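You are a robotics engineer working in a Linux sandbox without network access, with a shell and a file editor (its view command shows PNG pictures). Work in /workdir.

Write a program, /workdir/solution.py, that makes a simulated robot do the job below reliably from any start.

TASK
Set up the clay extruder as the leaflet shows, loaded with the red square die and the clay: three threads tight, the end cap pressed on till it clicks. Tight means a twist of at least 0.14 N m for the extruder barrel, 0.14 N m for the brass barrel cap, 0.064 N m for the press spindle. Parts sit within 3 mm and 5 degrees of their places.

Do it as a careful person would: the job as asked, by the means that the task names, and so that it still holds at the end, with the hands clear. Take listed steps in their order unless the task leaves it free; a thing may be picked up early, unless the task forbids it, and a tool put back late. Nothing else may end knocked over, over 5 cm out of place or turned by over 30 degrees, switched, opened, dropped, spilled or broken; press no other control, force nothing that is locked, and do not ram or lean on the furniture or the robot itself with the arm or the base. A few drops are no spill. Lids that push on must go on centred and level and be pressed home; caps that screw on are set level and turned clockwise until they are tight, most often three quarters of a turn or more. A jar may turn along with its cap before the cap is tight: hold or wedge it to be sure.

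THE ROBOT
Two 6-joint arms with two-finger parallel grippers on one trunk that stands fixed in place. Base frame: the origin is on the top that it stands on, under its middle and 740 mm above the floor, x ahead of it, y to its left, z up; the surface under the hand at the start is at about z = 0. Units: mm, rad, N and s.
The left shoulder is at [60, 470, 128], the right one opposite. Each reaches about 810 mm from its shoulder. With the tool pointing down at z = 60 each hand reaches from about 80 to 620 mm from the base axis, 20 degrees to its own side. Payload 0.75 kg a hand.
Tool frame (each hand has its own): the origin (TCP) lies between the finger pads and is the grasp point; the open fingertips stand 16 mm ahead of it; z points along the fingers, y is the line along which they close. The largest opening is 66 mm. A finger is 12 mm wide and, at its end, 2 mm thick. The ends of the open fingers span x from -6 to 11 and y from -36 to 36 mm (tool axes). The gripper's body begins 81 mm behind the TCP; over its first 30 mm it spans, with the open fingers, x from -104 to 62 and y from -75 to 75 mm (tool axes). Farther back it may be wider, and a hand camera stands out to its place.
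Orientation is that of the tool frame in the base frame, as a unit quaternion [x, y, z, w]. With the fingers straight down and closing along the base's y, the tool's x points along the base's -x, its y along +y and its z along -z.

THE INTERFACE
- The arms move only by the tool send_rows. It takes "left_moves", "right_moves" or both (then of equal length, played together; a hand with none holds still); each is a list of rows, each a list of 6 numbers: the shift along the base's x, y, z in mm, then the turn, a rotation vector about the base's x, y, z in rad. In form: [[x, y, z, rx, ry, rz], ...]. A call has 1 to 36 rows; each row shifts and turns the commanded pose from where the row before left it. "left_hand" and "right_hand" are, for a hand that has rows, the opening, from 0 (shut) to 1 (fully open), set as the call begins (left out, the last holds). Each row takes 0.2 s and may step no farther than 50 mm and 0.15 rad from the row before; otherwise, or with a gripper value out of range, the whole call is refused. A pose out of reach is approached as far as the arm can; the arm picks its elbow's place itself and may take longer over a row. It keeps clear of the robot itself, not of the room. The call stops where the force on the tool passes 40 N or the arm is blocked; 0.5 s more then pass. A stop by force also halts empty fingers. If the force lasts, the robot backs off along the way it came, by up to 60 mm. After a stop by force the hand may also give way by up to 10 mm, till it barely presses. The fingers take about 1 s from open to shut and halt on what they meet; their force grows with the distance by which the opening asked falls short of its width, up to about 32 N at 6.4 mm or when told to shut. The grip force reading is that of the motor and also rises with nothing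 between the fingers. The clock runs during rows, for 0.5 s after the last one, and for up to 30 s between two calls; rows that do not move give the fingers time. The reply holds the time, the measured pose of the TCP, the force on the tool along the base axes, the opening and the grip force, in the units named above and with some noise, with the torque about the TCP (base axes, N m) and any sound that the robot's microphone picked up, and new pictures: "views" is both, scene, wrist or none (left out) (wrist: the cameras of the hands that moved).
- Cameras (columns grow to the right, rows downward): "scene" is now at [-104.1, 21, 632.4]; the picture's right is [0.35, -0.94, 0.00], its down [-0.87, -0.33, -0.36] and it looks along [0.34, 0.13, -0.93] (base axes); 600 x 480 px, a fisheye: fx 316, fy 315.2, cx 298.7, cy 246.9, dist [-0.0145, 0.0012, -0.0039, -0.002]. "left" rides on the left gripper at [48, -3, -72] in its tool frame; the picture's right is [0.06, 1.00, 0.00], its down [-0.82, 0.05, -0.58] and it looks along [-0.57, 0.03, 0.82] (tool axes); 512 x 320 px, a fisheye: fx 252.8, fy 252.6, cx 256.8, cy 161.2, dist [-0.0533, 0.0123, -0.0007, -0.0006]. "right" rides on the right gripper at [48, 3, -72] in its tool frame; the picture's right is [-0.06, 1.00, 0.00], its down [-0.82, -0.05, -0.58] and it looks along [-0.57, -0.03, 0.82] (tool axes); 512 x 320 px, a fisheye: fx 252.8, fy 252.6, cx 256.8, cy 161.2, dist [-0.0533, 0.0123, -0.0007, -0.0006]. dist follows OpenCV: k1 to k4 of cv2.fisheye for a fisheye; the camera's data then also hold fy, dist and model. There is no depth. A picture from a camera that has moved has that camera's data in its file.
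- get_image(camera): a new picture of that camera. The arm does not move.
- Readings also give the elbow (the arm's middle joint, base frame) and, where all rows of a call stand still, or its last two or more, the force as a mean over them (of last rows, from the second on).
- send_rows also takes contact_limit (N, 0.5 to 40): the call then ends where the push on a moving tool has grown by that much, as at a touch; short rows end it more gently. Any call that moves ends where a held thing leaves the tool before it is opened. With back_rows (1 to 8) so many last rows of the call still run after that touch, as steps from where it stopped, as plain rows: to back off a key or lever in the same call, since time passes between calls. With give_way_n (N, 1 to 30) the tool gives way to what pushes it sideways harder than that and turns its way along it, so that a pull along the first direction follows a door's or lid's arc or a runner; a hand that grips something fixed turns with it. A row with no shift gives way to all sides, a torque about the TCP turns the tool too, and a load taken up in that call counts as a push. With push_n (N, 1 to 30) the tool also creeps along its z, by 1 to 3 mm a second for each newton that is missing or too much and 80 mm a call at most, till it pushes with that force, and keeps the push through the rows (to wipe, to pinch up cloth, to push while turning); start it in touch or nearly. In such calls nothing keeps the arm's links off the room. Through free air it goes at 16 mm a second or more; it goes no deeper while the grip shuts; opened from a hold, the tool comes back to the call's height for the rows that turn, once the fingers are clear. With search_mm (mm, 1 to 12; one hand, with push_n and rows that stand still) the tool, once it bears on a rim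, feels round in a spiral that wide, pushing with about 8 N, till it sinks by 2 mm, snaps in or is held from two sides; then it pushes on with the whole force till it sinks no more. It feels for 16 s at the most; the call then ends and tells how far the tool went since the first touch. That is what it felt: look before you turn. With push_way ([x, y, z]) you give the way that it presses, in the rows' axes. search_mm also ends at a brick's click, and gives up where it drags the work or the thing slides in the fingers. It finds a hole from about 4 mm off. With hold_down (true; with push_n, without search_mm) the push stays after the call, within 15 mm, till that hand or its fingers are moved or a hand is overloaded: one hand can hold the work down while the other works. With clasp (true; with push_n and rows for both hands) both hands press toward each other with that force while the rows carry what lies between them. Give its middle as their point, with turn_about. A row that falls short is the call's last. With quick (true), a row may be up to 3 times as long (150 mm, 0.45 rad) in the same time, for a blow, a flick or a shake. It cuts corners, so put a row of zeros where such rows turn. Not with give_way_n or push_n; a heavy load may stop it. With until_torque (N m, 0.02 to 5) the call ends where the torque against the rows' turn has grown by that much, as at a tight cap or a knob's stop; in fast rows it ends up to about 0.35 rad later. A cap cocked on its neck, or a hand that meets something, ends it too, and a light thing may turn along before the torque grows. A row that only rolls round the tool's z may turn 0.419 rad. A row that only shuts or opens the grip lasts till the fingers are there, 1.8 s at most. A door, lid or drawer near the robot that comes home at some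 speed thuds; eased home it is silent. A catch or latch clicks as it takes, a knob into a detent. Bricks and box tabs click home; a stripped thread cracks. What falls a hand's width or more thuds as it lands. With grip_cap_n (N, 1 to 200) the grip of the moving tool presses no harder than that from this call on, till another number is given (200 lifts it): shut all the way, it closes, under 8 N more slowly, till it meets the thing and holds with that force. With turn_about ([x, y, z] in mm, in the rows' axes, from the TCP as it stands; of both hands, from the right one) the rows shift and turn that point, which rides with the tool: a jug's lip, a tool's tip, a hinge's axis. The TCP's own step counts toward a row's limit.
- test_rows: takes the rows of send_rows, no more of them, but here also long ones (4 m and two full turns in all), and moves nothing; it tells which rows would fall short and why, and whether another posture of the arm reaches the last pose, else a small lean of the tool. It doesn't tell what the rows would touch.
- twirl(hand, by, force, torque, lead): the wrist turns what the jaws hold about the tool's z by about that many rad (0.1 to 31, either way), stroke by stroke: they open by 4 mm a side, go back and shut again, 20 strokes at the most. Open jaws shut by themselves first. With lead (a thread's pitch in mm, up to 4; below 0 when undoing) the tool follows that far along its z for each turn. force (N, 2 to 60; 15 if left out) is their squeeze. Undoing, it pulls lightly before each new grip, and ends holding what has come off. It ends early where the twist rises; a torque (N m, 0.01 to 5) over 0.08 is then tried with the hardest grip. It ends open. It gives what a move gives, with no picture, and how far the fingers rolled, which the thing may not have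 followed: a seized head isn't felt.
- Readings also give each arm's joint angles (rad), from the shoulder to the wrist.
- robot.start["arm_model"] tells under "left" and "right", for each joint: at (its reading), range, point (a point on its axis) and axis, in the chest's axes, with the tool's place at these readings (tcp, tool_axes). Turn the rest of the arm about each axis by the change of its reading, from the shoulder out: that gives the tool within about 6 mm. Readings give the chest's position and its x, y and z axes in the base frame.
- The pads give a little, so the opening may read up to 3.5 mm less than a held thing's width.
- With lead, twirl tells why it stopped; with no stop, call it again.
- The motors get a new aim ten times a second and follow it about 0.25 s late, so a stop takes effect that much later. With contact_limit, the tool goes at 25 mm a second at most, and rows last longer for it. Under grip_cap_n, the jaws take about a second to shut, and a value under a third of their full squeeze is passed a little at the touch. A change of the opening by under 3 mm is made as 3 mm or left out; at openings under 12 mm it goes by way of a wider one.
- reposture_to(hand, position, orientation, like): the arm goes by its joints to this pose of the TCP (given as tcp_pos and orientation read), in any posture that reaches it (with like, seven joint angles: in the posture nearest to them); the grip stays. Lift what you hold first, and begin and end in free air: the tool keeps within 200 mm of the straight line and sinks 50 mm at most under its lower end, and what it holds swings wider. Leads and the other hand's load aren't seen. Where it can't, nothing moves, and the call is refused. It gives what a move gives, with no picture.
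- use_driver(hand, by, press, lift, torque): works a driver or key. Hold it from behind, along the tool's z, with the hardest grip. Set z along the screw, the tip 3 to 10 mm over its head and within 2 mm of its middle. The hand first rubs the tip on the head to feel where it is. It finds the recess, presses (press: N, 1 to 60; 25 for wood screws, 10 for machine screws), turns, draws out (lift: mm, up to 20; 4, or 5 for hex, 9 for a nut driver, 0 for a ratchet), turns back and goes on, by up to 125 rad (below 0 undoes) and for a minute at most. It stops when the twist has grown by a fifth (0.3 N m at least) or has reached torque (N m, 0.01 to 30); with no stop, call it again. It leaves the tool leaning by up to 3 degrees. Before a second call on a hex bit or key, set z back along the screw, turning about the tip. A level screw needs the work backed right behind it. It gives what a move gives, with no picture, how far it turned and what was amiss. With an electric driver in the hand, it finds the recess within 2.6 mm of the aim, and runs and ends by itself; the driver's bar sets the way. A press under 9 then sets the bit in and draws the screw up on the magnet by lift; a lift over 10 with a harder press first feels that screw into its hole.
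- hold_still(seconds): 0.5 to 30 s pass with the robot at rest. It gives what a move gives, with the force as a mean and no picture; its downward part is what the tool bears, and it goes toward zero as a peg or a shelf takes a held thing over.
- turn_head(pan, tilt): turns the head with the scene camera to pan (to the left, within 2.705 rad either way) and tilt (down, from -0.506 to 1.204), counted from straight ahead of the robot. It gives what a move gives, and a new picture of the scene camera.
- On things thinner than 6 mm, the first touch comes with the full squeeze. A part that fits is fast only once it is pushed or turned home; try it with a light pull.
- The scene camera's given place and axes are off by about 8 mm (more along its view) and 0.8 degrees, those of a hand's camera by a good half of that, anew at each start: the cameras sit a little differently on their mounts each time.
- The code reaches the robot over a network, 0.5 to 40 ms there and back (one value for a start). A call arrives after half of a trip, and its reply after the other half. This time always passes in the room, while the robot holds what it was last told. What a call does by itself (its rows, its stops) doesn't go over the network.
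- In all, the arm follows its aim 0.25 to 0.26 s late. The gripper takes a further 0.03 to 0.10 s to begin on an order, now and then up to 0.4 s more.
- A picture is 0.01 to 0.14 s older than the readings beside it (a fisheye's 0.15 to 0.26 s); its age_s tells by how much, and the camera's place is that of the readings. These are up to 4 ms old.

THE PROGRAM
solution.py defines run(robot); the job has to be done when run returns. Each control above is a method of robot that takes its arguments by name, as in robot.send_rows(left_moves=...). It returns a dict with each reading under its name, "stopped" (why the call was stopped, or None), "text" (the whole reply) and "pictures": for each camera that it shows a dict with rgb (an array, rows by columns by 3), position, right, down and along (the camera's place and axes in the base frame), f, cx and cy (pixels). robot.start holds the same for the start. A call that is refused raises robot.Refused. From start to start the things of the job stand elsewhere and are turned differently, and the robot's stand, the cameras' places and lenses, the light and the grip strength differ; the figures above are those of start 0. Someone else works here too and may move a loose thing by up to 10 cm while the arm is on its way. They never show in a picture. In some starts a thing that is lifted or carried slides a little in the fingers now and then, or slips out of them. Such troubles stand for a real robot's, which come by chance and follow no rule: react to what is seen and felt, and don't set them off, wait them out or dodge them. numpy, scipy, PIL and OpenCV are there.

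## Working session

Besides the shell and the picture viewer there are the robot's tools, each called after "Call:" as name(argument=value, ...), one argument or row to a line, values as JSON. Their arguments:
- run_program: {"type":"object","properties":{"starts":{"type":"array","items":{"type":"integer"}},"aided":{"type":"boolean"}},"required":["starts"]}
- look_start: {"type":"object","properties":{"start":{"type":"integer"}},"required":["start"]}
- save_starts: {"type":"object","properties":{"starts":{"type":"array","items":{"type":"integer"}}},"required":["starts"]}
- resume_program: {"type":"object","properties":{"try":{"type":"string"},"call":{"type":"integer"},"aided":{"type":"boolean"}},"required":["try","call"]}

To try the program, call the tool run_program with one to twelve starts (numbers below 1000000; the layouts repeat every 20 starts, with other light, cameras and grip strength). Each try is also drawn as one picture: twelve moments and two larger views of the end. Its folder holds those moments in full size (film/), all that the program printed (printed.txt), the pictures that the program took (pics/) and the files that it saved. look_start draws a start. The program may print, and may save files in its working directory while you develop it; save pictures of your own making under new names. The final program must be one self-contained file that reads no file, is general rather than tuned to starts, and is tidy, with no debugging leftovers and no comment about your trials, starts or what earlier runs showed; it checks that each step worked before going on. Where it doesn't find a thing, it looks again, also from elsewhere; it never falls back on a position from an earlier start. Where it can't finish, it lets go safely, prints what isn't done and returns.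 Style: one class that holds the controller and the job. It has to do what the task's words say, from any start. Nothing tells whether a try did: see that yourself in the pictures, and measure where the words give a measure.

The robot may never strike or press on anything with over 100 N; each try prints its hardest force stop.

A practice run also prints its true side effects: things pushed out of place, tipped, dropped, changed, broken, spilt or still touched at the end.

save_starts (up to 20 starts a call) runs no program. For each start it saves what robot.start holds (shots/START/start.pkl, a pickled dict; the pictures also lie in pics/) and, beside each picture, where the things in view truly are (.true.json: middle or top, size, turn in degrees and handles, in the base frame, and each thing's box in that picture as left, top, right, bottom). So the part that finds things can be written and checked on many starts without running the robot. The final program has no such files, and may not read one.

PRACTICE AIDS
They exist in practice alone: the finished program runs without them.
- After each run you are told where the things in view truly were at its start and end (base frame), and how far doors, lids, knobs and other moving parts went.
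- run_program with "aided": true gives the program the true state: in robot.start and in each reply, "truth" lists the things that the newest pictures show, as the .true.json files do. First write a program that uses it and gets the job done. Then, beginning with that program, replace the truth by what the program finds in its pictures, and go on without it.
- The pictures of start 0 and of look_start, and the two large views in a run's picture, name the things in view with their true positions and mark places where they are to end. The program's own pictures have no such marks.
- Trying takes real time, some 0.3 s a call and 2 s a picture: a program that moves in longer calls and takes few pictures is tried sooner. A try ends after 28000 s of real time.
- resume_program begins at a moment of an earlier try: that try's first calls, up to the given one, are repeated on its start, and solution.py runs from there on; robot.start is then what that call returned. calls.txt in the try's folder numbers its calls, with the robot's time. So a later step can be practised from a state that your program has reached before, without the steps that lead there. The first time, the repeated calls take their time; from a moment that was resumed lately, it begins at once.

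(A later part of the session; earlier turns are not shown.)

```bash
cd /workdir/work; cat src/30_vision.py src/40_arm.py
```

```text
# ---------------------------------------------------------------- pictures

def make_view(picture):
    """A picture as brightness, red and blue in logarithms, with its lens and a mask of what is of no use."""
    logs = np.log(cv2.GaussianBlur(picture['rgb'].astype(np.float32), (0, 0), 0.7) + 20)
    height, width = logs.shape[:2]
    rows, columns = np.mgrid[:height, :width]
    mask = np.hypot(columns - width / 2, rows - height / 2) > picture['f']
    mask[:3] = mask[-3:] = mask[:, :3] = mask[:, -3:] = True
    left, _, right = np.linalg.svd(np.c_[picture['right'], picture['down'], picture['along']])
    return Record(tones=np.dstack([logs.mean(2), logs[..., 0] - logs[..., 1], logs[..., 2] - logs[..., 1]]),
                  focal=np.array([picture['f'], picture['fy']]), middle=np.array([picture['cx'], picture['cy']]),
                  bend=picture['dist'], mask=mask.astype(np.uint8), given=pose(picture['position'], left @ right),
                  flows={}, table=None)


def project(view, points):
    """Pixels of points that are given in the fisheye's own axes."""
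    radius = np.hypot(points[..., 0], points[..., 1]) + 1e-9
    angle = np.minimum(np.arctan2(radius, points[..., 2]), 1.5)
    scale = angle * np.polyval(np.r_[view.bend[::-1], 1], angle ** 2) / radius
    return view.middle + view.focal * points[..., :2] * scale[..., None]


def read_at(image, pixels, outside=0):
    """The image's values at a table (rows by columns by 2) of pixels."""
    return cv2.remap(image, pixels.astype(np.float32), None, cv2.INTER_LINEAR, borderValue=outside)


def silhouette(view, frame, solids):
    """The pixels that the solids cover; frame is their pose in the camera's axes."""
    image = np.zeros_like(view.mask)
    for solid in solids:
        points = apply(frame, outline([solid], inv(frame)[:3, 3], 4)[0])
        if (points[:, 2] > 0).sum() > 2:
            pixels = project(view, points[points[:, 2] > 0])
            cv2.fillConvexPoly(image, cv2.convexHull(pixels.round().astype(np.int32)), 1)
    return image


def grown(image, pixels):
    return cv2.dilate(image, cv2.getStructuringElement(cv2.MORPH_ELLIPSE, (2 * pixels + 1,) * 2))


def table_tones(view):
    """What the bare table would look like at each pixel, with its light and shade."""
    if view.table is None:
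        pixels = project(view, apply(inv(view.camera(view.eye.state)), TABLE_POINTS))[None]
        usual = np.median(read_at(view.tones, pixels)[read_at(view.mask, pixels, 1) == 0], 0)
        apart = view.tones - usual
        bare = ((norm(apart[..., 1:], axis=2) < 0.05) & (view.mask == 0)).astype(np.float32)
        shade, weight = (cv2.GaussianBlur(image, (0, 0), 25) for image in (bare * apart[..., 0], bare))
        view.table = usual + (shade / (weight + 0.02))[..., None] * (1, 0, 0)
    return view.table


def likeness(view, thing):
    """How well each pixel has the thing's colour, from 0 to 1."""
    apart = (((view.tones - table_tones(view) - thing.colour) / thing.spread) ** 2).sum(2)
    return ((view.mask == 0) / (1 + (apart / 4.5) ** 3)).astype(np.float32)


def colour_score(view, frame, thing):
    """The share of the thing's colour inside its patch, less that around the thing."""
    like, free = likeness(view, thing), view.mask == 0
    patch = silhouette(view, frame, [thing.patch]) > 0
    whole = silhouette(view, frame, thing.solids)
    around = (grown(whole, 5) > grown(whole, 1)) & free
    if (patch & free).sum() < max(10, 0.3 * patch.sum()) or not around.any():
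        return 0.0
    return like[patch & free].mean() - like[around].mean()


def edges_of(view, frame, solids, step, blockers=()):
    """The visible edge points of solids: their places, pixels, normals in the picture and weights.

    Solids that are given as a pair of arrays are ready points and directions.
    Blockers are pairs of solids and their pose in the camera's axes.
    """
    if isinstance(solids, tuple):
        points, ways = solids
        keep = np.ones(len(points), bool)
    else:
        points, ways = outline(solids, inv(frame)[:3, 3], step)
        keep = ~hidden(solids, points, inv(frame)[:3, 3])
    for others, where in blockers:
        keep &= ~hidden(others, apply(inv(where) @ frame, points), inv(where)[:3, 3])
    pixels = project(view, apply(frame, points))
    along = (project(view, apply(frame, points + 0.1 * ways)) - pixels) * 10 * step
    length = norm(along, axis=1) + 1e-9
    keep &= read_at(view.mask, pixels[None], 1)[0] == 0
    normals = np.c_[-along[:, 1], along[:, 0]] / length[:, None]
    return points[keep], pixels[keep], normals[keep], np.minimum(length[keep] / 4, 1)


def flow(view, blur):
    """The blurred field of edge directions, as doubled angles."""
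    if blur not in view.flows:
        dx, dy = (cv2.Sobel(view.tones, cv2.CV_32F, *order) / 8 for order in ((1, 0), (0, 1)))
        xx, xy, yy = (dx * dx).sum(2), (dx * dy).sum(2), (dy * dy).sum(2)
        strength = np.sqrt(xx + yy) + 1e-6
        gain = (view.mask == 0) / strength / (strength + 0.04)
        view.flows[blur] = cv2.GaussianBlur(np.dstack([(xx - yy) * gain, 2 * xy * gain]), (0, 0), blur)
    return view.flows[blur]


def shift_scores(view, frame, solids, shifts, blur, blockers=()):
    """How well the solids' edges lie on the picture's, for each shift along their own axes."""
    points, _, normals, weights = edges_of(view, frame, solids, 4, blockers)
    if len(points) < 5:
        return np.zeros(len(shifts))
    doubled = np.c_[normals[:, 0] ** 2 - normals[:, 1] ** 2, 2 * normals.prod(1)] * weights[:, None] / weights.sum()
    return np.concatenate([
        np.einsum('spk,pk->s', read_at(flow(view, blur), project(view, apply(frame, points + some[:, None]))), doubled)
        for some in np.array_split(shifts, 1 + len(shifts) // 500)])


def best_shift(view, solids, place, mean, cov, blur, blockers):
    """Shifts the solids, as far as the covariance allows, onto the picture's edges. Gives the score and the state."""
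    frame, moves = place(mean), slopes(place, mean)[:3]
    eye, spread = inv(frame)[:3, 3], moves @ cov @ moves.T
    step = 1.2 * blur * max(norm(eye), 60) / view.focal[0]
    axes = np.linalg.svd(eye[None])[2]
    reaches = 3 * np.sqrt(np.diag(axes @ spread @ axes.T))
    shifts = lattice(span(reaches[0], 2.5 * step), span(reaches[1], step), span(reaches[2], step)) @ axes
    unlikely = np.einsum('si,ij,sj->s', shifts, np.linalg.inv(spread + step ** 2 / 4 * np.eye(3)), shifts)
    shifts, unlikely = shifts[unlikely < 10], unlikely[unlikely < 10]
    scores = shift_scores(view, frame, solids, shifts, blur, blockers) * (1 - 0.015 * unlikely)
    shift = np.linalg.solve(spread + step ** 2 / 12 * np.eye(3), shifts[scores.argmax()])
    return scores.max(), mean + cov @ moves.T @ shift


def nearest_edges(view, pixels, normals, reach):
    """For each pixel the offset along its normal to the likeliest edge, and that edge's strength."""
    offsets = np.arange(-reach - 1.5, reach + 1.6, 0.5)
    line = pixels[:, None] + offsets[:, None] * normals[:, None]
    aside = 1.5 * np.c_[normals[:, 1], -normals[:, 0]][:, None]
    profile = sum(cv2.remap(view.tones, (line + side * aside).astype(np.float32), None, cv2.INTER_CUBIC,
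                            borderMode=cv2.BORDER_REPLICATE) for side in (-1, 0, 1)) / 3
    slope = norm(profile[:, 4:] - profile[:, :-4], axis=2) / 2
    before, here, after, offsets = slope[:, :-2], slope[:, 1:-1], slope[:, 2:], offsets[3:-3]
    merit = ((here >= before) & (here > after) & (read_at(view.mask, line[:, 3:-3], 1) == 0)) * np.minimum(here, 0.08)
    merit = merit * np.exp(-0.5 * (offsets / (0.6 * reach)) ** 2)
    best = np.arange(len(pixels)), merit.argmax(1)
    fraction = 0.25 * (before - after)[best] / np.minimum((before - 2 * here + after)[best], -1e-9)
    found = merit[best] > 0
    return np.where(found, offsets[best[1]] + fraction, 0), np.where(found, here[best], 0)


def slopes(place, state):
    """The twist of the pose place(state) per unit of each number of the state."""
    back = inv(place(state))
    steps = np.array([back @ place(state + step) - np.eye(4) for step in 1e-5 * np.eye(len(state))]) / 1e-5
    return np.vstack([steps[:, :3, 3].T, steps[:, 2, 1], steps[:, 0, 2], steps[:, 1, 0]])


def refine(view, solids, place, mean, cov, state, reaches, blockers):
    """Draws the solids' edges to the nearest of the picture's, which are sought within each reach (pixels) in turn."""
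    prior = np.linalg.inv(cov)
    for reach in reaches:
        frame = place(state)
        points, pixels, normals, weights = edges_of(view, frame, solids, 2, blockers)
        if weights.sum() < 4:
            return Record(state=mean, cov=cov, found=0.0, merit=0.0)
        offsets, strength = nearest_edges(view, pixels, normals, reach)
        rates = np.stack([((project(view, apply(frame @ twist(step), points)) - pixels) * normals).sum(1) / 1e-5
                          for step in 1e-5 * np.eye(6)], 1) @ slopes(place, state)
        trust = weights * np.clip((strength - 0.012) / 0.04, 0, 1) * min(2, 120 / weights.sum())
        step = np.zeros(len(state))
        for _ in range(4):
            pull = rates.T * trust / (1 + ((rates @ step - offsets) / (0.25 * reach)) ** 2) ** 1.5
            step = np.linalg.solve(pull @ rates + prior, pull @ offsets - prior @ (state - mean))
        state = state + step
    miss = rates @ step - offsets
    match = np.minimum(strength / 0.05, 1) * np.exp(-2 * miss ** 2)
    telling = weights * np.sqrt((rates @ np.linalg.inv(rates.T * weights @ rates + prior) * rates).sum(1))
    return Record(state=state, cov=np.linalg.inv(pull @ rates + prior),
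                  found=np.average((abs(miss) < 1) & (strength > 0.02), weights=weights),
                  merit=np.average(match, weights=telling) - 0.002 * (state - mean) @ prior @ (state - mean))


def fit(view, solids, place, mean, cov, reaches, blockers=()):
    """Fits the solids' edges to the picture. place(state) is their pose in the camera's axes.

    The state has a Gaussian prior. A coarse search, over shifts and the most doubtful turn, gives the starts.
    The result holds the new state, its covariance, the share of edges found and a merit to compare fits by.
    """
    turns = slopes(place, mean)[3:]
    sizes, axes = np.linalg.eigh(turns @ cov @ turns.T)
    lever = cov @ turns.T @ axes[:, -1] / sizes[-1]
    angles = span(1.6 * np.sqrt(sizes[-1]), 0.045)
    rest = cov - np.outer(lever, lever) * max(sizes[-1] - 0.025 ** 2, 0)
    starts = sorted((best_shift(view, solids, place, mean + angle * lever, rest, reaches[0] / 3, blockers)
                     for angle in angles), key=lambda start: -start[0])
    results = [refine(view, solids, place, mean, cov, state, reaches, blockers) for _, state in starts[:3]]
    return max(results, key=lambda result: result.merit)


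def colour_peaks(view, thing, leaflet, count):
    """Standing poses where the thing's footprint best covers its colour, clear of the leaflet's pictures."""
    cell, patch = 2.5, thing.patch
    xs, ys = np.arange(-130, 620, cell), np.arange(-580, 580, cell)
    ground = np.dstack([*np.meshgrid(xs, ys), np.full((len(ys), len(xs)), 0.3 * patch.low + 0.7 * patch.high)])
    chart = read_at(likeness(view, thing), project(view, apply(inv(view.camera(view.eye.state)), ground)))
    chart[distance([LEAFLET_GROUND], apply(inv(leaflet), ground)) < 0] = 0
    size = patch.outer if patch.kind == 'tube' else norm(patch.corners, axis=1).max()
    cells = np.dstack(np.meshgrid(span(size + 12, cell), span(size + 12, cell), [(patch.low + patch.high) / 2]))
    yaws = [0.0] if patch.kind == 'tube' else span(min(np.pi / thing.folds, TURN / 4), TURN / 36)
    scores = []
    for yaw in yaws:
        gap = distance([patch], cells @ about(2, yaw))
        inside, around = gap <= 0, (gap > 4) & (gap < 11)
        scores.append(cv2.filter2D(chart, -1, inside / inside.sum() - 0.5 * around / around.sum()))
    best, which = np.max(scores, 0), np.argmax(scores, 0)
    peaks = []
    while len(peaks) < count and best.max() > 0.12:
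        row, column = np.unravel_index(best.argmax(), best.shape)
        peaks.append(standing(xs[column], ys[row], 0, yaws[which[row, column]]))
        cv2.circle(best, (int(column), int(row)), int(max(size, 20) / cell), 0, -1)
    return peaks


# ---------------------------------------------------------------- the arms

UPPER_ARM, FOREARM, HAND = 306.0, 300.0, 200.0
LINK_TO_TOOL = about(1, TURN / 4)
DOWN = about(1, np.pi)
JOINT_RANGE = np.array([[-2.9, 0.2, -2.7, -1.3, 0.35, -2.9], [2.9, 2.2, -0.36, 1.3, 2.1, 2.9]])
FULL_OPENING = 66.0
PINCH = np.array([2.5, 0.0, 10.0])
STIFFNESS = np.array([43, 265, 227, 10.4, 37, 10.4])
STILL = [0.0] * 6
WRIST_HOP = np.array([0, 0, 0, 0.007, 0.007, 0])
LOCAL_ERROR = np.array([0.7, 0.7, 0.7, 0.005, 0.005, 0.005])

# Straight edges of a finger in tool axes, y from its inner face: start, end and number of points.
FINGER_EDGES = [((7.77, 0.40, 17.21), (0.89, 0.12, 16.38), 6), ((-1.40, 0.29, 13.87), (-25.03, 6.99, -53.56), 30),
                ((9.56, 1.18, 15.81), (16.96, 18.34, -22.02), 24), ((8.59, 4.27, -28.0), (11.18, 5.85, -42.09), 10),
                ((12.45, 6.10, -44.36), (20.41, 7.02, -52.84), 8)]
FINGER_OUTLINE = np.array([(9.25, 0.46, 17.39), (-0.59, 0.06, 16.2), (-27.74, 7.76, -61.31), (-27.74, 60, -61.31),
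                           (33, 60, -45), (30, 20, -45), (19.53, 24.3, -35.16)])

# Balls (x, y, z, radius) that fill a finger and the rest of the hand.
FINGER_BALLS = np.array([(0.5, 1.3, 15.5, 1.3), (4.5, 1.3, 15.5, 1.3), (8.3, 1.3, 15.8, 1.3), (0, 3, 8, 3),
                         (8, 3, 8, 3), (-2, 5.5, -3, 5), (8, 5.5, -3, 5), (-5, 10, -18, 8), (8, 10, -18, 8),
                         (-9, 15, -37, 11), (9, 15, -37, 11), (-14, 20, -60, 15), (12, 20, -60, 15)])
HAND_BALLS = np.array([(x, y, -103, 24) for x in (-12, 12) for y in (-55, -28, 0, 28, 55)]
                      + [(52, 0, -80, 18), (-50, 0, -115, 32), (-80, 0, -120, 34), (0, 0, -150, 45), (0, 0, -200, 45)])
ROUND_HAND = [tube(105, -20, 400)]


def forward(shoulder, joints):
    """The tool's pose and the elbow's place for one posture or many."""
    turn = about(2, joints[..., 0]) @ about(1, -joints[..., 1])
    elbow = shoulder + UPPER_ARM * turn[..., 0]
    turn = turn @ about(1, -joints[..., 2])
    wrist = elbow + FOREARM * turn[..., 0]
    turn = turn @ about(0, joints[..., 3]) @ about(1, joints[..., 4]) @ about(0, joints[..., 5])
    return pose(wrist + HAND * turn[..., 0], turn @ LINK_TO_TOOL), elbow


def inverse(shoulder, tools):
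    """The postures for tool poses; out of reach, the arm is given as stretched."""
    wrist = tools[..., :3, 3] - HAND * tools[..., :3, 2] - shoulder
    bend = np.arccos(np.clip(((wrist ** 2).sum(-1) - UPPER_ARM ** 2 - FOREARM ** 2) / (2 * UPPER_ARM * FOREARM), -1, 1))
    swing = np.arctan2(wrist[..., 1], wrist[..., 0])
    rise = (np.arctan2(wrist[..., 2], norm(wrist[..., :2], axis=-1))
            + np.arctan2(FOREARM * np.sin(bend), UPPER_ARM + FOREARM * np.cos(bend)))
    rest = about(1, rise - bend) @ about(2, -swing) @ tools[..., :3, :3] @ LINK_TO_TOOL.T
    return np.stack([swing, rise, -bend, np.arctan2(rest[..., 1, 0], -rest[..., 2, 0]),
                     np.arccos(np.clip(rest[..., 0, 0], -1, 1)), np.arctan2(rest[..., 0, 1], rest[..., 0, 2])], -1)


def within_range(joints, margin=0.0):
    return ((joints > JOINT_RANGE[0] + margin) & (joints < JOINT_RANGE[1] - margin)).all(-1)


def awkwardness(joints):
    """What a posture costs: a stretched elbow and a twisted wrist are avoided."""
    cost = (4 * np.maximum(joints[..., 2] + 0.75, 0) + 0.5 * joints[..., 3] ** 2 + 0.12 * joints[..., 5] ** 2
            + np.maximum(abs(joints[..., 5]) - 2.3, 0))
    return np.where(within_range(joints, 0.04), cost, np.inf)


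def lead(joints, way):
    """By how much the command has to lead each joint, for its sag and for its friction in the way that it moves."""
    upper, fore = np.cos(joints[1]), np.cos(joints[1] + joints[2])
    sag = np.array([0, 13.5 * upper + 6.5 * fore, 9.5 * fore, 0, 0, 0])
    return (sag + way * np.array([1.8, 9.5 * upper + 7 * fore, 5.0, 2.4, 1.6, 2.0])) / 1000


def pointing(azimuth, tilt):
    """The tool's turn with the camera behind it as seen along the azimuth and the fingers tilted ahead."""
    return about(2, azimuth) @ about(1, -np.asarray(tilt)) @ DOWN


def grasp_of(step, azimuth, tilt):
    """The tool's pose in a part's axes, for one azimuth or many."""
    height = step.tips + max(7.4 * np.cos(tilt) + 6.8 * np.sin(tilt), 6.2 * np.cos(tilt) - 3.1 * np.sin(tilt))
    return pose(turn=about(2, azimuth)) @ pose((-step.behind, 0, height), pointing(0, tilt)) @ pose(-PINCH)


def tilt_cost(tilt):
    """What a tilt of the tool costs; tilted back, its camera sees heights badly."""
    return np.maximum(2.5 * tilt, -5 * tilt)


def raised(frames, height):
    return pose(height * UP) @ frames


def both_fingers(points, opening):
    one = np.array(points, float)
    one[:, 1] += opening / 2
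    other = one.copy()
    other[:, 1] *= -1
    return np.vstack([one, other])


def finger_edges(opening):
    points = np.vstack([np.linspace(*edge) for edge in FINGER_EDGES])
    ways = np.vstack([np.tile(np.subtract(end, start), (count, 1)) for start, end, count in FINGER_EDGES])
    return both_fingers(points, opening), both_fingers(ways / norm(ways, axis=1)[:, None], 0)


def finger_mask(view, mount, opening):
    image = np.zeros_like(view.mask)
    rim = np.vstack(np.linspace(FINGER_OUTLINE, np.roll(FINGER_OUTLINE, -1, 0), 8, axis=1))
    for finger in np.split(both_fingers(rim, opening), 2):
        cv2.fillPoly(image, [project(view, apply(inv(mount), finger)).round().astype(np.int32)], 1)
    return grown(image, 3)


def nominal_mount(side):
    """The hand camera's pose in tool axes as drawn; side is 1 on the left and -1 on the right."""
    along = np.array([-0.573, 0.035 * side, 0.819])
    right = np.array([0.06 * side, 0.998, 0.0])
    right -= along * (right @ along)
    turn = np.c_[right, np.cross(along, right), along]
    return pose((48, -3 * side, -71), turn / norm(turn, axis=0))
```

```bash
cd /workdir/work; cat src/50_motion.py
```

```text
# ---------------------------------------------------------------- the controller and the job

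class ExtruderJob:
    """Controller and job. A step that goes wrong raises RuntimeError and is tried afresh."""

    def __init__(self, robot):
        self.robot = robot
        self.reply = robot.start
        self.arms = [self.new_arm('left', 1), self.new_arm('right', -1)]
        self.head = Record(state=np.zeros(6), cov=np.diag([5, 5, 9, 0.01, 0.01, 0.01]) ** 2)
        self.stand = None
        self.leaflet = None
        self.places = {}
        self.fitted = {}
        self.wound = {}
        self.fastened = set()
        self.moved = set()
        self.refuted = []
        self.spindle_in_block = True
        self.informed = False

    def new_arm(self, name, side):
        """An arm's state holds its joints' offsets, its shoulder's shift and a small local error of the tool."""
        shoulder = np.add(self.reply['chest position'], self.reply['arm_model'][name]['point'][1])
        doubt = np.r_[0.025, 0.02, 0.02, 0.05, 0.05, 0.05, 12, 12, 1, LOCAL_ERROR]
        arm = Record(name=name, side=side, shoulder=shoulder, mount=nominal_mount(side), calibrated=False,
                     state=np.zeros(15), cov=np.diag(doubt ** 2), way=np.zeros(6), bias=np.zeros(6),
                     home=pose((300, 400 * side, 240), pointing(-0.3 * side, 0)),
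                     anchored=False, held=None, grip=None, shunned=[])
        arm.seen_from = self.posture(arm)
        arm.command = self.aim(arm, arm.seen_from)
        return arm

    # -------- where the arm is

    def other(self, arm):
        return self.arms[arm is self.arms[0]]

    def posture(self, arm):
        turn = Rotation.from_quat(self.reply[arm.name + '_orientation']).as_matrix()
        return inverse(arm.shoulder, pose(self.reply[arm.name + '_tcp_pos'], turn))

    def opening(self, arm):
        return self.reply[arm.name + '_opening']

    def tool(self, arm, joints=None, state=None):
        """The tool's true pose for postures as they are read."""
        joints = self.posture(arm) if joints is None else joints
        state = arm.state if state is None else state
        return forward(arm.shoulder + state[6:9], joints + state[:6])[0] @ twist(state[9:])

    def postures(self, arm, tools):
        """The postures, as they are read, for true poses of the tool."""
        return inverse(arm.shoulder + arm.state[6:9], tools @ inv(twist(arm.state[9:]))) - arm.state[:6]

    def balls(self, arm, joints, opening, load=None):
        """Middles (postures by balls by 3) and radii of balls that fill the arm and the balls of its load."""
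        joints = np.atleast_2d(joints)
        tools, elbows = forward(arm.shoulder + arm.state[6:9], joints + arm.state[:6])
        hand = np.vstack([both_fingers(FINGER_BALLS, opening), HAND_BALLS] + ([] if load is None else [load]))
        wrists = tools[:, :3, 3] - HAND * tools[:, :3, 2]
        links = np.hstack([np.linspace(arm.shoulder, elbows, 8, axis=1)[:, 2:], np.linspace(elbows, wrists, 8, axis=1)])
        middles = hand[:, :3] @ tools[:, :3, :3].swapaxes(1, 2) + tools[:, None, :3, 3]
        return np.hstack([middles, links]), np.r_[hand[:, 3], np.full(links.shape[1], 38)]

    # -------- what is in the way

    def stack(self):
        """The solids of the stand and of the parts on its axis."""
        return STAND + [solid for name, seat in self.fitted.items() if name != 'tray'
                        for solid in lifted(KINDS[name].solids, seat[2, 3], yaw_of(seat))]

    def mounted(self, name):
        """Tells whether a part that is not yet fitted already sits on the extruder."""
        return name in self.places and self.places[name][2, 3] > 7

    def things(self, skip=()):
        """Solids and pose of the extruder and of all that stands on the table."""
        found = [(KINDS[name].solids, where) for name, where in self.places.items() if name not in skip]
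        if 'tray' in self.fitted:
            found.append((TRAY, self.stand @ self.fitted['tray']))
        if self.stand is not None and 'stand' not in skip:
            found.append((self.stack(), self.stand))
        return found

    def obstacles(self, arm, skip=()):
        """The things, the other hand as it is parked, the arms' feet, the head's post, the leaflet and the walls."""
        found = self.things(skip) + [
            (ROUND_HAND, pose(self.other(arm).home[:3, 3])),
            ([tube(100, 0, 120)], standing(*self.other(arm).shoulder[:2])),
            ([tube(104, 0, 66)], standing(*arm.shoulder[:2])),
            ([tube(40, 0, 88)], pose()), ([tube(20, 0, 560)], pose((6, 0, 90), about(1, -0.36)))]
        if self.stand is not None:
            found += [([LEAFLET_SHEET], self.leaflet @ LEAFLET_FACE), ([box(0, 96, -210, 210, 0, 150)], self.leaflet),
                      (BEYOND_WORK_AREA, self.stand)]
        return found

    def clearance(self, arm, joints, opening, obstacles, load=None):
        """For each posture the least gap between the arm and the obstacles."""
        middles, radii = self.balls(arm, joints, opening, load)
        gaps = [distance(solids, apply(inv(where), middles)) - radii for solids, where in obstacles]
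        return np.min(gaps, axis=(0, 2))

    def load(self, arm):
        """Balls in tool axes that outline the held part."""
        if arm.held is None:
            return None
        points = outline(KINDS[arm.held].solids, UP, 16)[0]
        return np.c_[apply(arm.grip, points), np.zeros(len(points))]

    # -------- moving

    @staticmethod
    def aim(arm, joints, extra=0.0):
        """The command at which the arm comes to rest in a posture."""
        return forward(arm.shoulder, joints + lead(joints, arm.way) + arm.bias + extra)[0]

    def send(self, arm, rows, **options):
        """Sends rows and keeps track of the commanded pose. Gives the reason of a stop."""
        rows = [[float(value) for value in row] for row in rows]
        self.reply = self.robot.send_rows(**{arm.name + '_moves': rows}, **options)
        if arm.held == 'end cap' and any(sound in str(self.reply.get('heard')) for sound in ('snap', 'click')):
            self.fastened.add(arm.held)
        for step in map(twist, rows):
            arm.command = pose(step[:3, 3] + arm.command[:3, 3], step[:3, :3] @ arm.command[:3, :3])
        stopped = self.reply['stopped'] or next((key for key in self.reply if 'out of reach' in key), None)
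        if stopped:
            arm.way, arm.bias, arm.anchored = np.zeros(6), np.zeros(6), False
            arm.command = self.aim(arm, self.posture(arm))
        return stopped

    def follow(self, arm, path, ease=1, push=0.0, **options):
        """Moves through the postures. The command leads each joint by its sag and its friction.

        With push the soft joints are wound up on the way, till the tool presses down with that force.
        """
        last, before, rows = self.posture(arm), arm.command, []
        rates = self.tool(arm)[:3, :3] @ slopes(lambda some: self.tool(arm, some), last)[:3]
        wound = -push * rates[2] / 1000 / STIFFNESS
        for joints in path:
            moving = abs(joints - last) > 0.0007
            arm.way, last = np.where(moving, np.sign(joints - last), arm.way), np.where(moving, joints, last)
            after = self.aim(arm, last, wound)
            step = row_between(before, after)
            count = ease + int(max(norm(step[:3]) / 48, norm(step[3:]) / 0.145))
            rows += [step / count] * count
            before = after
        rows.append(STILL)
        for first in range(0, len(rows), 36):
            stopped = self.send(arm, rows[first:first + 36], **options)
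            if stopped:
                return stopped
        return None

    def falls_short(self, arm, path):
        """Asks the robot whether its own body or its reach would keep the arm off a path."""
        commands = [arm.command] + [self.aim(arm, joints) for joints in path]
        rows = [row_between(before, after).tolist() for before, after in zip(commands, commands[1:])]
        return any('fall short' in key for key in self.robot.test_rows(**{arm.name + '_moves': rows}))

    def lag(self, arm):
        """How far each joint trails its command beyond what sag and friction explain."""
        joints = self.posture(arm)
        return inverse(arm.shoulder, arm.command) - joints - lead(joints, arm.way) - arm.bias

    def glide(self, arm, path, ease=1):
        """Follows a path that is meant to be free, and learns what is left of the joints' lag."""
        stopped = self.follow(arm, path, ease)
        if stopped:
            raise RuntimeError(f'the {arm.name} arm was stopped: {stopped}')
        if arm.anchored:
            arm.bias = arm.bias + self.lag(arm)
            arm.bias /= max(1, abs(arm.bias).max() / 0.06)
        else:
            arm.command = self.aim(arm, self.posture(arm))

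    def relax(self, arm):
        """Takes the push off the hand where it is."""
        arm.way = np.zeros(6)
        self.follow(arm, [self.posture(arm)], ease=2)

    def line(self, arm, goal, pace):
        """The postures of a straight way to the goal in steps of so many mm."""
        start = self.tool(arm)
        way = untwist(inv(start) @ goal)
        count = 1 + int(max(norm(way[:3]) / pace, norm(way[3:]) / 0.1))
        path = self.postures(arm, np.array([start @ twist(way * (i + 1) / count) for i in range(count)]))
        if not within_range(path, -0.1).all():
            raise RuntimeError(f'the {arm.name} arm cannot reach along its way')
        return path

    def rise(self, arm, height, pace=8):
        """Lifts the hand straight up, as far of the height as it reaches."""
        tools = pose(np.outer(np.linspace(0, height, 1 + int(np.ceil(height / pace)))[1:], UP)) @ self.tool(arm)
        path = self.postures(arm, tools)
        self.glide(arm, path[np.cumprod(within_range(path, -0.03)) > 0])

    def settle(self, arm, goal, point=PINCH, tolerance=0.8):
        """Brings a point of the tool over its place at the goal.

        The last millimetres are left to the wrist, which hops there, since its joints stick at small steps.
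        """
        for _ in range(7):
            joints = self.posture(arm)
            now = self.tool(arm, joints) @ pose(point)
            miss, lean = apply(goal, point) - now[:3, 3], untwist(goal @ inv(now))[3:]
            if norm(miss[:2]) > 3 or abs(miss[2]) > 2.5 or norm(lean) > 0.025:
                step = self.postures(arm, goal) - joints
                self.glide(arm, [joints + step * (abs(step) > 0.002)], ease=3)
            elif norm(miss[:2]) > tolerance:
                rates = now[:2, :3] @ slopes(lambda some: self.tool(arm, some) @ pose(point), joints)[:3, 3:5]
                trimmed = joints + np.r_[0, 0, 0, np.linalg.solve(rates, miss[:2]), 0]
                self.glide(arm, [trimmed + WRIST_HOP, trimmed + WRIST_HOP, trimmed])
            else:
                break

    def leg(self, arm, start, end, pace):
        """Postures from start to end, by the joints, about so many mm apart."""
        rough = self.tool(arm, np.linspace(start, end, 6))
        length = norm(np.diff(rough[:, :3, 3], axis=0), axis=1).sum()
        turn = abs(end - start)[[0, 3, 5]].sum()
        return np.linspace(start, end, 2 + int(max(length, 200 * turn) / pace))[1:]

    def travel(self, arm, goal):
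        """Goes to a posture by the shortest way that keeps well clear of everything."""
        start, load, opening = self.posture(arm), self.load(arm), self.opening(arm)
        obstacles = self.obstacles(arm) + [(TABLE, pose()), (ROUND_HAND, pose(self.tool(self.other(arm))[:3, 3]))]
        ends = self.tool(arm, np.array([start, goal]))
        end_gaps = self.clearance(arm, [start, goal], opening, obstacles, load)

        def shortfall(first, last):
            path = self.leg(arm, first, last, 20)
            apart = norm(self.tool(arm, path)[:, None, :3, 3] - ends[:, :3, 3], axis=2)
            wanted = np.minimum(30, (end_gaps - 3 + 0.25 * apart).min(1))
            return max(0, (wanted - self.clearance(arm, path, opening, obstacles, load)).max())

        def detours(joints, tool):
            inward = np.r_[arm.shoulder[:2] - tool[:2, 3], 0]
            moves = lattice((0, 35, 80, 130, 190, 250), (0, 70, 140, 220))[1:] @ [UP, inward / norm(inward)]
            vias = self.postures(arm, pose(moves) @ tool)
            return [(joints, 0)] + [(via, shortfall(joints, via)) for via in vias[within_range(vias)]]

        def length(way):
            return norm(np.diff(self.tool(arm, np.array(way))[:, :3, 3], axis=0), axis=1).sum()

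        best, least = [start, goal], shortfall(start, goal)
        if least > 0:
            outward, homeward = detours(start, ends[0]), detours(goal, ends[1])
            options = [([start, first, last, goal], max(a, b)) for first, a in outward for last, b in homeward]
            for way, short in sorted(options, key=lambda option: length(option[0])):
                if short < least:
                    short = max(short, shortfall(way[1], way[2]))
                    if short < least:
                        best, least = way, short
        if least > 15:
            raise RuntimeError(f'the {arm.name} arm has no free way')
        arm.bias = np.zeros(6)
        self.glide(arm, np.vstack([self.leg(arm, a, b, 28) for a, b in zip(best, best[1:])]))

    def park(self, arm):
        goal = self.postures(arm, arm.home)
        if abs(goal - self.posture(arm)).max() > 0.15:
            self.travel(arm, goal)
        if not arm.anchored:
            arm.command, arm.anchored = forward(arm.shoulder, goal)[0], True
            self.reply = self.robot.reposture_to(
                hand=arm.name, position=arm.command[:3, 3].tolist(), like=list(self.reply[arm.name + '_joint angles']),
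                orientation=Rotation.from_matrix(arm.command[:3, :3]).as_quat().tolist())

    def set_fingers(self, arm, opening, **options):
        options[arm.name + '_hand'] = float(np.clip(opening / FULL_OPENING, 0, 1))
        self.send(arm, [STILL], **options)
```

```bash
cd /workdir/work; cat src/60_seeing.py src/70_handling.py
```

```text
    # -------- seeing

    def bare_view(self, arm):
        self.send(arm, [STILL], views='wrist')
        return make_view(self.reply['pictures'][arm.name])

    def hand_view(self, arm):
        """A picture by the hand's camera, with the fingers masked."""
        view = self.bare_view(arm)
        joints = self.posture(arm)
        keep = np.r_[np.ones(9), np.full(6, np.exp(-norm(joints - arm.seen_from) / 0.6))]
        arm.state, arm.seen_from = keep * arm.state, joints
        arm.cov = np.outer(keep, keep) * arm.cov + np.diag((1.01 - keep ** 2) * np.r_[np.zeros(9), LOCAL_ERROR] ** 2)
        view.eye, view.camera = arm, lambda state: self.tool(arm, joints, state) @ arm.mount
        view.mask |= finger_mask(view, arm.mount, self.opening(arm))
        return view

    def head_view(self, pan):
        """A picture by the head's camera, with the robot's own body masked."""
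        self.reply = self.robot.turn_head(pan=pan, tilt=1.2)
        view = make_view(self.robot.get_image(camera='scene')['pictures']['scene'])
        view.eye, view.camera = self.head, lambda state: view.given @ twist(state)
        back = inv(view.camera(self.head.state))
        for arm in self.arms:
            middles, radii = self.balls(arm, self.posture(arm), self.opening(arm))
            middles = apply(back, middles[0])
            sizes = view.focal[0] * (radii + 8) / norm(middles, axis=1)
            for pixel, size in zip(project(view, middles), sizes):
                cv2.circle(view.mask, (int(pixel[0]), int(pixel[1])), int(size), 1, -1)
            view.mask |= silhouette(view, back @ standing(*arm.shoulder[:2]), [tube(100, 0, 60)])
        view.mask |= silhouette(view, back, [tube(45, 0, 80)])
        return view

    @staticmethod
    def cover(view, things):
        """Masks things that are known."""
        for solids, where in things:
            view.mask |= silhouette(view, inv(view.camera(view.eye.state)) @ where, solids)

    def register(self, view, solids, where, doubt, reaches, others=()):
        """Fits solids at about a pose, and the camera's own state with them. The doubt is that of the pose."""
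        size, back = len(view.eye.state), inv(view.camera(view.eye.state))

        def place(state):
            return inv(view.camera(state[:size])) @ where @ twist(state[size:])

        cov = np.diag(np.r_[np.zeros(size), doubt] ** 2)
        cov[:size, :size] = view.eye.cov
        near = [(some, back @ at) for some, at in others if norm((at - where)[:2, 3]) < 220]
        result = fit(view, solids, place, np.r_[view.eye.state, np.zeros(6)], cov, reaches, near)
        result.pose, result.frame = where @ twist(result.state[size:]), place(result.state)
        return result

    @staticmethod
    def learn(view, result):
        """Keeps what a good fit tells about the camera."""
        size = len(view.eye.state)
        view.eye.state, view.eye.cov = result.state[:size], result.cov[:size, :size]

    def fit_mount(self, arm):
        """Finds how the hand's camera sits, from the fingers' edges at three openings."""
        state, cov = np.zeros(6), np.diag([3, 3, 5, 0.005, 0.005, 0.005]) ** 2
        for opening in (40, 20, FULL_OPENING):
            self.set_fingers(arm, opening)
            view = self.bare_view(arm)
            result = fit(view, finger_edges(self.opening(arm)), lambda some: inv(nominal_mount(arm.side) @ twist(some)),
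                         state, cov, (7, 4, 3, 2))
            if result.found > 0.6:
                state, cov = result.state, result.cov
        arm.mount = nominal_mount(arm.side) @ twist(state)

    def sight_stand(self, view, reaches=(5, 3, 2, 2)):
        """Corrects the camera's state by the extruder as it stands. Tells whether that was seen."""
        result = self.register(view, self.stack(), self.stand, EXACT, reaches, self.things(skip=('stand',)))
        if result.found > 0.45:
            self.learn(view, result)
        return result.found > 0.45

    def viewpoints(self, arm, target, distances):
        """Postures above all loose things from which the hand's camera looks at a point, best first."""
        toward = np.arctan2(*(target - arm.shoulder)[1::-1])
        options = lattice(toward + span(1.6, 0.4), (0, 0.25, 0.5, 0.75), distances)
        cameras = pose(target, pointing(options[:, 0], options[:, 1]) @ arm.mount[:3, :3] @ about(0, 0.2))
        joints = self.postures(arm, cameras @ pose(np.outer(-options[:, 2], UP)) @ inv(arm.mount))
        cost = awkwardness(joints) + options[:, 2] / 100
        cost[self.clearance(arm, joints, FULL_OPENING, self.obstacles(arm) + [(TABLE, standing(z=70))]) < 40] = np.inf
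        return joints[np.argsort(cost)[:np.isfinite(cost).sum()]]

    def look_round(self, arm, target, distances, count):
        """Yields pictures of a point from postures that differ as much as can be."""
        self.park(self.other(arm))
        options, used = self.viewpoints(arm, target, distances), []
        for _ in range(min(count, len(options))):
            novelty = np.min([norm(options - old, axis=1) for old in used], 0) if used else 0
            used.append(options[np.argmax(novelty - np.linspace(0, 0.5, len(options)))])
            try:
                self.travel(arm, used[-1])
            except RuntimeError:
                continue
            yield self.hand_view(arm)

    def calibrate(self, arm):
        """Learns how the hand's camera sits and, from the stand, the errors of the arm's readings."""
        self.fit_mount(arm)
        seen = 0
        for view in self.look_round(arm, apply(self.stand, (-15, 0, 35)), (210, 250, 290), 8):
            seen += self.sight_stand(view, (9, 7, 5, 3, 2, 2))
            if seen == 4:
                arm.calibrated = True
                return
        raise RuntimeError(f'the {arm.name} hand does not see the stand')

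    def measure(self, view, name, doubt):
        """Corrects a thing's place by a hand's picture. Tells whether it was seen there."""
        thing, others = KINDS[name], self.things(skip=(name,))
        result = self.register(view, thing.solids, self.places[name], doubt, (4, 3, 2, 2), others)
        if result.found > 0.4 and name in ('die', 'wheel', 'spindle'):
            result = self.register(view, thing.solids, self.turned_right(view, thing, result), doubt, (3, 2, 2), others)
        if result.found > 0.5:
            self.learn(view, result)
            self.places[name] = result.pose
        return result.found > 0.5

    @staticmethod
    def turned_right(view, thing, result):
        """The fitted pose, turned so that the thing's hole or hexagon lies on the picture's edges."""
        yaws, shifts = span(np.pi / thing.folds, 0.04), lattice(span(0.4, 0.4), span(0.4, 0.4), [0])
        frames = result.frame @ pose(turn=about(2, yaws))
        scores = sum(np.array([shift_scores(view, frame, [solid], shifts, 0.8, [(thing.solids, frame)]).max()
                               for frame in frames]) for solid in thing.solids if solid.kind != 'tube')
        return result.pose @ standing(yaw=yaws[scores.argmax()])

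    # -------- finding things

    def seek(self, view, name):
        """Where a kind of thing stands on the table by its colour and its edges, or None."""
        thing, best, least = KINDS[name], None, 0.75
        for peak in colour_peaks(view, thing, self.leaflet, 4):
            result = self.register(view, thing.solids, peak, on_table(name, 4), (4, 3, 2, 2))
            colour = colour_score(view, result.frame, thing)
            score = result.found + 0.6 * colour
            score -= 0.2 * any(other == name and norm((old - result.pose)[:2, 3]) < 10 for other, old in self.refuted)
            if colour > 0.2 and score > least:
                best, least = grounded(result.pose), score
        return best

    def note(self, view, names):
        """Notes the places of those of the things that a picture shows. Gives the names of the others."""
        self.cover(view, self.things(skip=names))
        for name in list(names):
            where = self.seek(view, name)
            if where is not None:
                self.put(name, where)
                self.cover(view, [(KINDS[name].solids, where)])
                names = [other for other in names if other != name]
        return names

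    def put(self, name, where):
        """Notes a thing's place; the spindle goes with its block till it is drawn out."""
        self.places[name] = where
        if name == 'block' and self.spindle_in_block:
            self.places['spindle'] = where @ standing(z=SPINDLE_IN_BLOCK)

    def forget(self, name):
        """Drops the place of a thing that was not seen there, unless it is fast on the extruder."""
        if name not in (*self.wound, *self.fastened):
            self.refuted.append((name, self.places.pop(name)))
        if name == 'block' and self.spindle_in_block:
            del self.places['spindle']

    def find_leaflet(self, view):
        """The pose at which the leaflet's sheet best covers what is white."""
        white = view.tones[..., 0] > np.median(table_tones(view)[..., 0]) + 0.25
        paper = np.where(view.mask, 0.4, cv2.morphologyEx(white.astype(np.uint8), cv2.MORPH_CLOSE, np.ones((7, 7))))
        back = inv(view.camera(self.head.state))
        sheet = apply(LEAFLET_FACE, lattice(np.linspace(-60, 360, 29), np.linspace(-270, 270, 37), [0]))
        inside = distance([LEAFLET_SHEET], apply(inv(LEAFLET_FACE), sheet)) < 0.1
        best = np.array([600.0, 0.0, 0.0])
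        for steps in ((32, 60, 0.12), (8, 12, 0.03), (2, 3, 0.01)):
            options = best + lattice(*(span(5 * step, step) for step in steps))
            points = np.array([apply(back @ standing(x, y, 0, yaw), sheet) for x, y, yaw in options])
            best = options[(read_at(paper, project(view, points)) @ (2.0 * inside - 1)).argmax()]
        return standing(best[0], best[1], 0, best[2])

    def survey(self):
        """Finds the stand and the loose things with the head's camera. What is hidden now keeps its place."""
        names = [name for name in KINDS if name not in ('stand', 'spindle', *self.fitted) and not self.mounted(name)]
        for pan in (0.0, 0.6, -0.6):
            view = self.head_view(pan)
            if self.stand is None:
                self.leaflet = self.find_leaflet(view)
                self.stand = self.seek(view, 'stand')
            if self.stand is not None:
                self.sight_stand(view, (3, 2, 2))
                names = self.note(view, names)
            if not self.missing():
                break
        if self.stand is None:
            raise RuntimeError('the stand is not seen')

    def missing(self):
        """The things whose places are not known."""
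        return [name for name in KINDS if name not in ('stand', 'spindle', *self.fitted, *self.places)]

    def search(self):
        """Looks for missing things with the hands' cameras, first where the extruder hides the table from the head."""
        behind = self.stand[:3, 3] * (1 + 110 / norm(self.stand[:3, 3]))
        for target in [behind, *lattice((400, 220, 60), (150, -150, 330, -330), [0])]:
            for arm in sorted(self.arms, key=lambda some: -some.side * target[1])[:1 + (target is behind)]:
                if any(name not in self.fitted and name not in self.places for name in STEPS):
                    for view in self.look_round(arm, target, (260, 300), 1):
                        self.sight_stand(view)
                        self.note(view, self.missing())

    # -------- choosing grasps

    def pick_costs(self, arm, name, tools, opening):
        """What it costs to come down to each tool pose and to lift the part from there."""
        joints = np.array([self.postures(arm, raised(tools, share * (headroom(name) + 15))) for share in (0, 0.5, 1)])
        costs = awkwardness(joints).max(0)
        for posture in arm.shunned:
            costs += 12 * np.exp(-(norm(joints[0] - posture, axis=1) / 0.25) ** 2)
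        fine = np.isfinite(costs)
        if fine.any():
            obstacles = self.obstacles(arm, (name,))
            gaps = np.min([self.clearance(arm, some[fine], opening, obstacles) for some in joints], 0)
            costs[fine] += np.where(gaps > 1, 0.04 * np.maximum(12 - gaps, 0) ** 2, np.inf)
        return costs

    def seat_yaws(self, name):
        """The turns that a part may have on the extruder."""
        if name == 'wheel' and 'spindle' in self.fitted:
            return yaw_of(self.fitted['spindle']) + TURN / 12 + np.arange(6) * TURN / 6
        return np.linspace(0, TURN, {'tray': 2, 'die': 4}.get(name, 72), endpoint=False)

    def nearest_yaw(self, name, yaw):
        return yaw + min(wrap(self.seat_yaws(name) - yaw), key=abs)

    def seat_costs(self, arm, name, grasp, yaws):
        """What it costs to fit a part that is held so, for each turn of the part."""
        joints = np.array([self.postures(arm, self.stand @ where(name, yaws) @ grasp) for where in (resting, entering)])
        costs = awkwardness(joints).max(0)
        fine = np.isfinite(costs)
        if fine.any():
            obstacles = self.obstacles(arm, (name,) if name == 'tray' else (name, 'stand'))
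            gaps = np.min([self.clearance(arm, some[fine], STEPS[name].width + 10, obstacles) for some in joints], 0)
            costs[fine] += np.where(gaps > 2, 0.02 * np.maximum(12 - gaps, 0) ** 2, np.inf)
        return costs

    def fitting_costs(self, arm, name, tilt, azimuths):
        """What it costs to fit a part that is gripped from each azimuth; a thread needs room to turn."""
        costs = self.seat_costs(arm, name, grasp_of(STEPS[name], 0, tilt), np.linspace(0, TURN, 72, endpoint=False))
        turned = np.round((azimuths[:, None] + self.seat_yaws(name)) / TURN * 72).astype(int) % 72
        return costs[turned].min(1) + (25 / max(np.isfinite(costs).sum() - 8, 0.01) if STEPS[name].pitch else 0)

    def plan(self, name, arms, where, to_fit=True):
        """The best way to pick a part that stands so and, if asked, to fit it with the same grasp."""
        step, best = STEPS[name], Record(cost=100.0, arm=None)
        azimuths = np.linspace(0, TURN, step.ways or 24, endpoint=False)
        for arm in arms:
            for tilt in TILTS:
                grasps = grasp_of(step, azimuths, tilt)
                common = tilt_cost(tilt) + 0.05 * abs(self.postures(arm, where @ grasps) - self.posture(arm))[:, 5]
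                common += self.fitting_costs(arm, name, tilt, azimuths) if to_fit else 0
                for spare, extra in ((18, 0), (9, 0.6)):
                    opening = min(step.width + spare, FULL_OPENING)
                    costs = self.pick_costs(arm, name, where @ grasps, opening) + common + extra
                    if costs.min() < best.cost:
                        best = Record(cost=costs.min(), arm=arm, grasp=grasps[costs.argmin()], opening=opening)
        return best

    def choose(self, name, arms, to_fit):
        """The best plan that the robot's own body allows."""
        for _ in range(20):
            plan = self.plan(name, arms, self.places[name], to_fit)
            if plan.arm is None:
                break
            arm, tool = plan.arm, self.places[name] @ plan.grasp
            above, plan.posture = self.postures(arm, np.array([raised(tool, headroom(name) + 15), raised(tool, -2)]))
            self.park(self.other(arm))
            if not self.falls_short(arm, [*self.leg(arm, self.posture(arm), above, 80), plan.posture]):
                return plan
            arm.shunned.append(plan.posture)
        raise RuntimeError(f'the {name} cannot be gripped where it stands')

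    # -------- picking and carrying

    def hover(self, arm, tool, highest, lowest):
        """Goes over a tool pose, as high between two heights as the arm reaches."""
        stops = self.postures(arm, np.array([raised(tool, height) for height in np.linspace(highest, lowest, 6)]))
        fine = within_range(stops)
        self.travel(arm, stops[fine.argmax() if fine.any() else -1])

    def examine(self, arm, name, doubt):
        """Measures by the hand's camera where a part stands."""
        view, mounted = self.hand_view(arm), self.mounted(name)
        subject = 'block' if name == 'spindle' and self.spindle_in_block else name
        self.sight_stand(view)
        if not self.measure(view, subject, on_extruder(name) if mounted else on_table(subject, doubt)):
            self.forget(subject)
            raise RuntimeError(f'the {name} is not where it was')
        if not mounted:
            self.put(subject, grounded(self.places[subject]))
        if subject != name and not self.measure(view, name, IN_BLOCK):
            self.spindle_in_block = False
            self.forget(name)
            raise RuntimeError('the spindle is not in its block')

    def close_on(self, arm, name):
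        self.set_fingers(arm, 0, grip_cap_n=STEPS[name].force)
        if not -5 < self.opening(arm) - STEPS[name].width < 3:
            raise RuntimeError(f'the fingers did not close on the {name}')

    def take(self, name, to_fit):
        """Grips a part, choosing the grasp anew as the part is measured ever better. Gives the arm."""
        plan, over = self.choose(name, self.arms, to_fit), headroom(name)
        arm = plan.arm
        for height, doubt in ((over + 55, 8), (over, 3)):
            self.set_fingers(arm, FULL_OPENING if height > over else plan.opening)
            self.hover(arm, self.places[name] @ plan.grasp, height, over)
            self.examine(arm, name, doubt)
            plan = self.choose(name, [arm], to_fit)
        tool = self.places[name] @ plan.grasp
        arm.shunned.append(plan.posture)
        self.set_fingers(arm, plan.opening)
        if norm(row_between(tool, self.tool(arm))[3:]) > 0.15:
            self.hover(arm, tool, over, over)
        self.settle(arm, raised(tool, over), tolerance=1.2)
        self.glide(arm, self.line(arm, raised(tool, 1.5), 6))
        self.settle(arm, tool, tolerance=1.2)
        self.close_on(arm, name)
        arm.shunned.pop()
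        arm.held, arm.grip = name, inv(self.tool(arm)) @ self.places.pop(name)
        self.spindle_in_block &= name != 'spindle'
        return arm

    def pick(self, name, to_fit):
        arm = self.take(name, to_fit)
        self.rise(arm, 45 if name == 'spindle' else 25, 6)
        return arm

    def check_grip(self, arm):
        """Measures how the part lies in the fingers. Gives the picture, with the part masked.

        A part can slide the way it falls and pivot between the pads. Its apparent size tells little, so the fit
        may also shift it along the line of sight, and that shift is dropped.
        """
        view, thing = self.hand_view(arm), KINDS[arm.held]
        fall, sight, middle = -self.tool(arm)[2, :3], PINCH - arm.mount[:3, 3], pose(PINCH)
        blockers = [(self.stack(), inv(view.camera(arm.state)) @ self.stand)]

        def held(state):
            return pose(state[6] * fall) @ middle @ twist(state) @ inv(middle) @ arm.grip

        def place(state):
            return inv(arm.mount) @ pose(state[7] * sight) @ held(state)

        same, slid = (fit(view, thing.solids, place, np.zeros(8), np.diag(doubt) ** 2, reaches, blockers)
                      for doubt, reaches in (([0.2, 0.5, 0.2, 0.006, 0.006, 0.015, 0.2, 0.015], (3, 2, 2)),
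                                             ([0.3, 0.6, 0.3, 0.02, 0.13, 0.04, 4, 0.015], (6, 4, 3, 2, 2))))
        result = slid if slid.merit > same.merit + 0.04 else same
        if result.found < 0.35:
            raise RuntimeError(f'the {arm.held} is not seen in the fingers')
        arm.grip = held(result.state)
        view.mask |= grown(silhouette(view, place(result.state), thing.solids), 3)
        return view

    def carry(self, arm, goal):
        """Carries the held part to a pose in the stand's axes, correcting by the hand's camera on the way down."""
        goal = self.stand @ goal
        self.hover(arm, goal @ inv(arm.grip), 30, 0)
        self.sight_stand(self.check_grip(arm))
        self.glide(arm, self.line(arm, raised(goal, 1.5) @ inv(arm.grip), 6))
        for _ in range(2):
            self.sight_stand(self.check_grip(arm))
            self.settle(arm, goal @ inv(arm.grip), arm.grip[:3, 3], 1.5)

    def bring(self, arm):
        """Carries the held part to where its fitting begins. Gives its turn there, or None if the hand can't fit it."""
        name = arm.held
        self.check_grip(arm)
        yaws = self.seat_yaws(name)
        costs = self.seat_costs(arm, name, inv(arm.grip), yaws)
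        if STEPS[name].pitch:
            strokes = self.strokes(arm, name, resting(name) @ inv(arm.grip), yaws)
            costs += 2 * abs(strokes - 0.75 * strokes.max())
        if not np.isfinite(costs.min()):
            return None
        self.carry(arm, entering(name, yaws[costs.argmin()]))
        return yaws[costs.argmin()]

    def let_go(self, arm, where):
        """Opens the fingers on a part that has been set at a pose in the stand's axes, and lifts the hand off it."""
        name = arm.held
        self.relax(arm)
        self.set_fingers(arm, STEPS[name].width + 14)
        arm.held, self.places[name] = None, self.stand @ where
        self.rise(arm, headroom(name) + 25)

    def free_spot(self, arm):
        """Where to set the held part aside: well clear of everything and handy for a hand that can fit it."""
        name, yaws = arm.held, np.linspace(0, TURN, 24, endpoint=False)
        spots = lattice(np.arange(120, 460, 20), span(400, 20), [0])
        others = self.obstacles(arm) + [([tube(85, 0, 250)] + TRAY_LANE * ('tray' not in self.fitted), self.stand)]
        room = np.min([distance(solids, apply(inv(where), spots + 4 * UP)) for solids, where in others], 0)
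        crowding = 0.002 * np.maximum(55 + breadth(name) - room, 0) ** 2 + 100 * (room < 12 + breadth(name))
        order, best, least = crowding + abs(spots[:, 1]) / 150, None, 100
        for _ in range(16):
            index = order.argmin()
            order[norm(spots - spots[index], axis=1) < 45] = np.inf
            options = pose(spots[index], about(2, yaws))
            costs = self.pick_costs(arm, name, options @ inv(arm.grip), STEPS[name].width + 14) + crowding[index]
            if costs.min() < least:
                cost = costs.min() + min(self.plan(name, self.arms, options[costs.argmin()]).cost, 20)
                best, least = (options[costs.argmin()], cost) if cost < least else (best, least)
        if best is None:
            raise RuntimeError(f'there is no free place for the {name}')
        return best

    def set_aside(self, arm):
        """Sets the held part on a free spot of the table, or the spindle back into its block."""
        if arm.held == 'spindle':
            yaws = np.linspace(0, TURN, 24, endpoint=False)
            options = self.places['block'] @ pose(SPINDLE_IN_BLOCK * UP, about(2, yaws))
            goal, rims = options[self.pick_costs(arm, 'spindle', options @ inv(arm.grip), 36).argmin()], [BLOCK.high]
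        else:
            goal, rims = self.free_spot(arm), []
        goal = inv(self.stand) @ goal
        self.carry(arm, raised(goal, max(rims, default=0) - goal[2, 3] + 10))
        if not self.lower(arm, goal, rims):
            raise RuntimeError(f'the {arm.held} does not go down')
        self.spindle_in_block |= arm.held == 'spindle'
        self.let_go(arm, goal)
```

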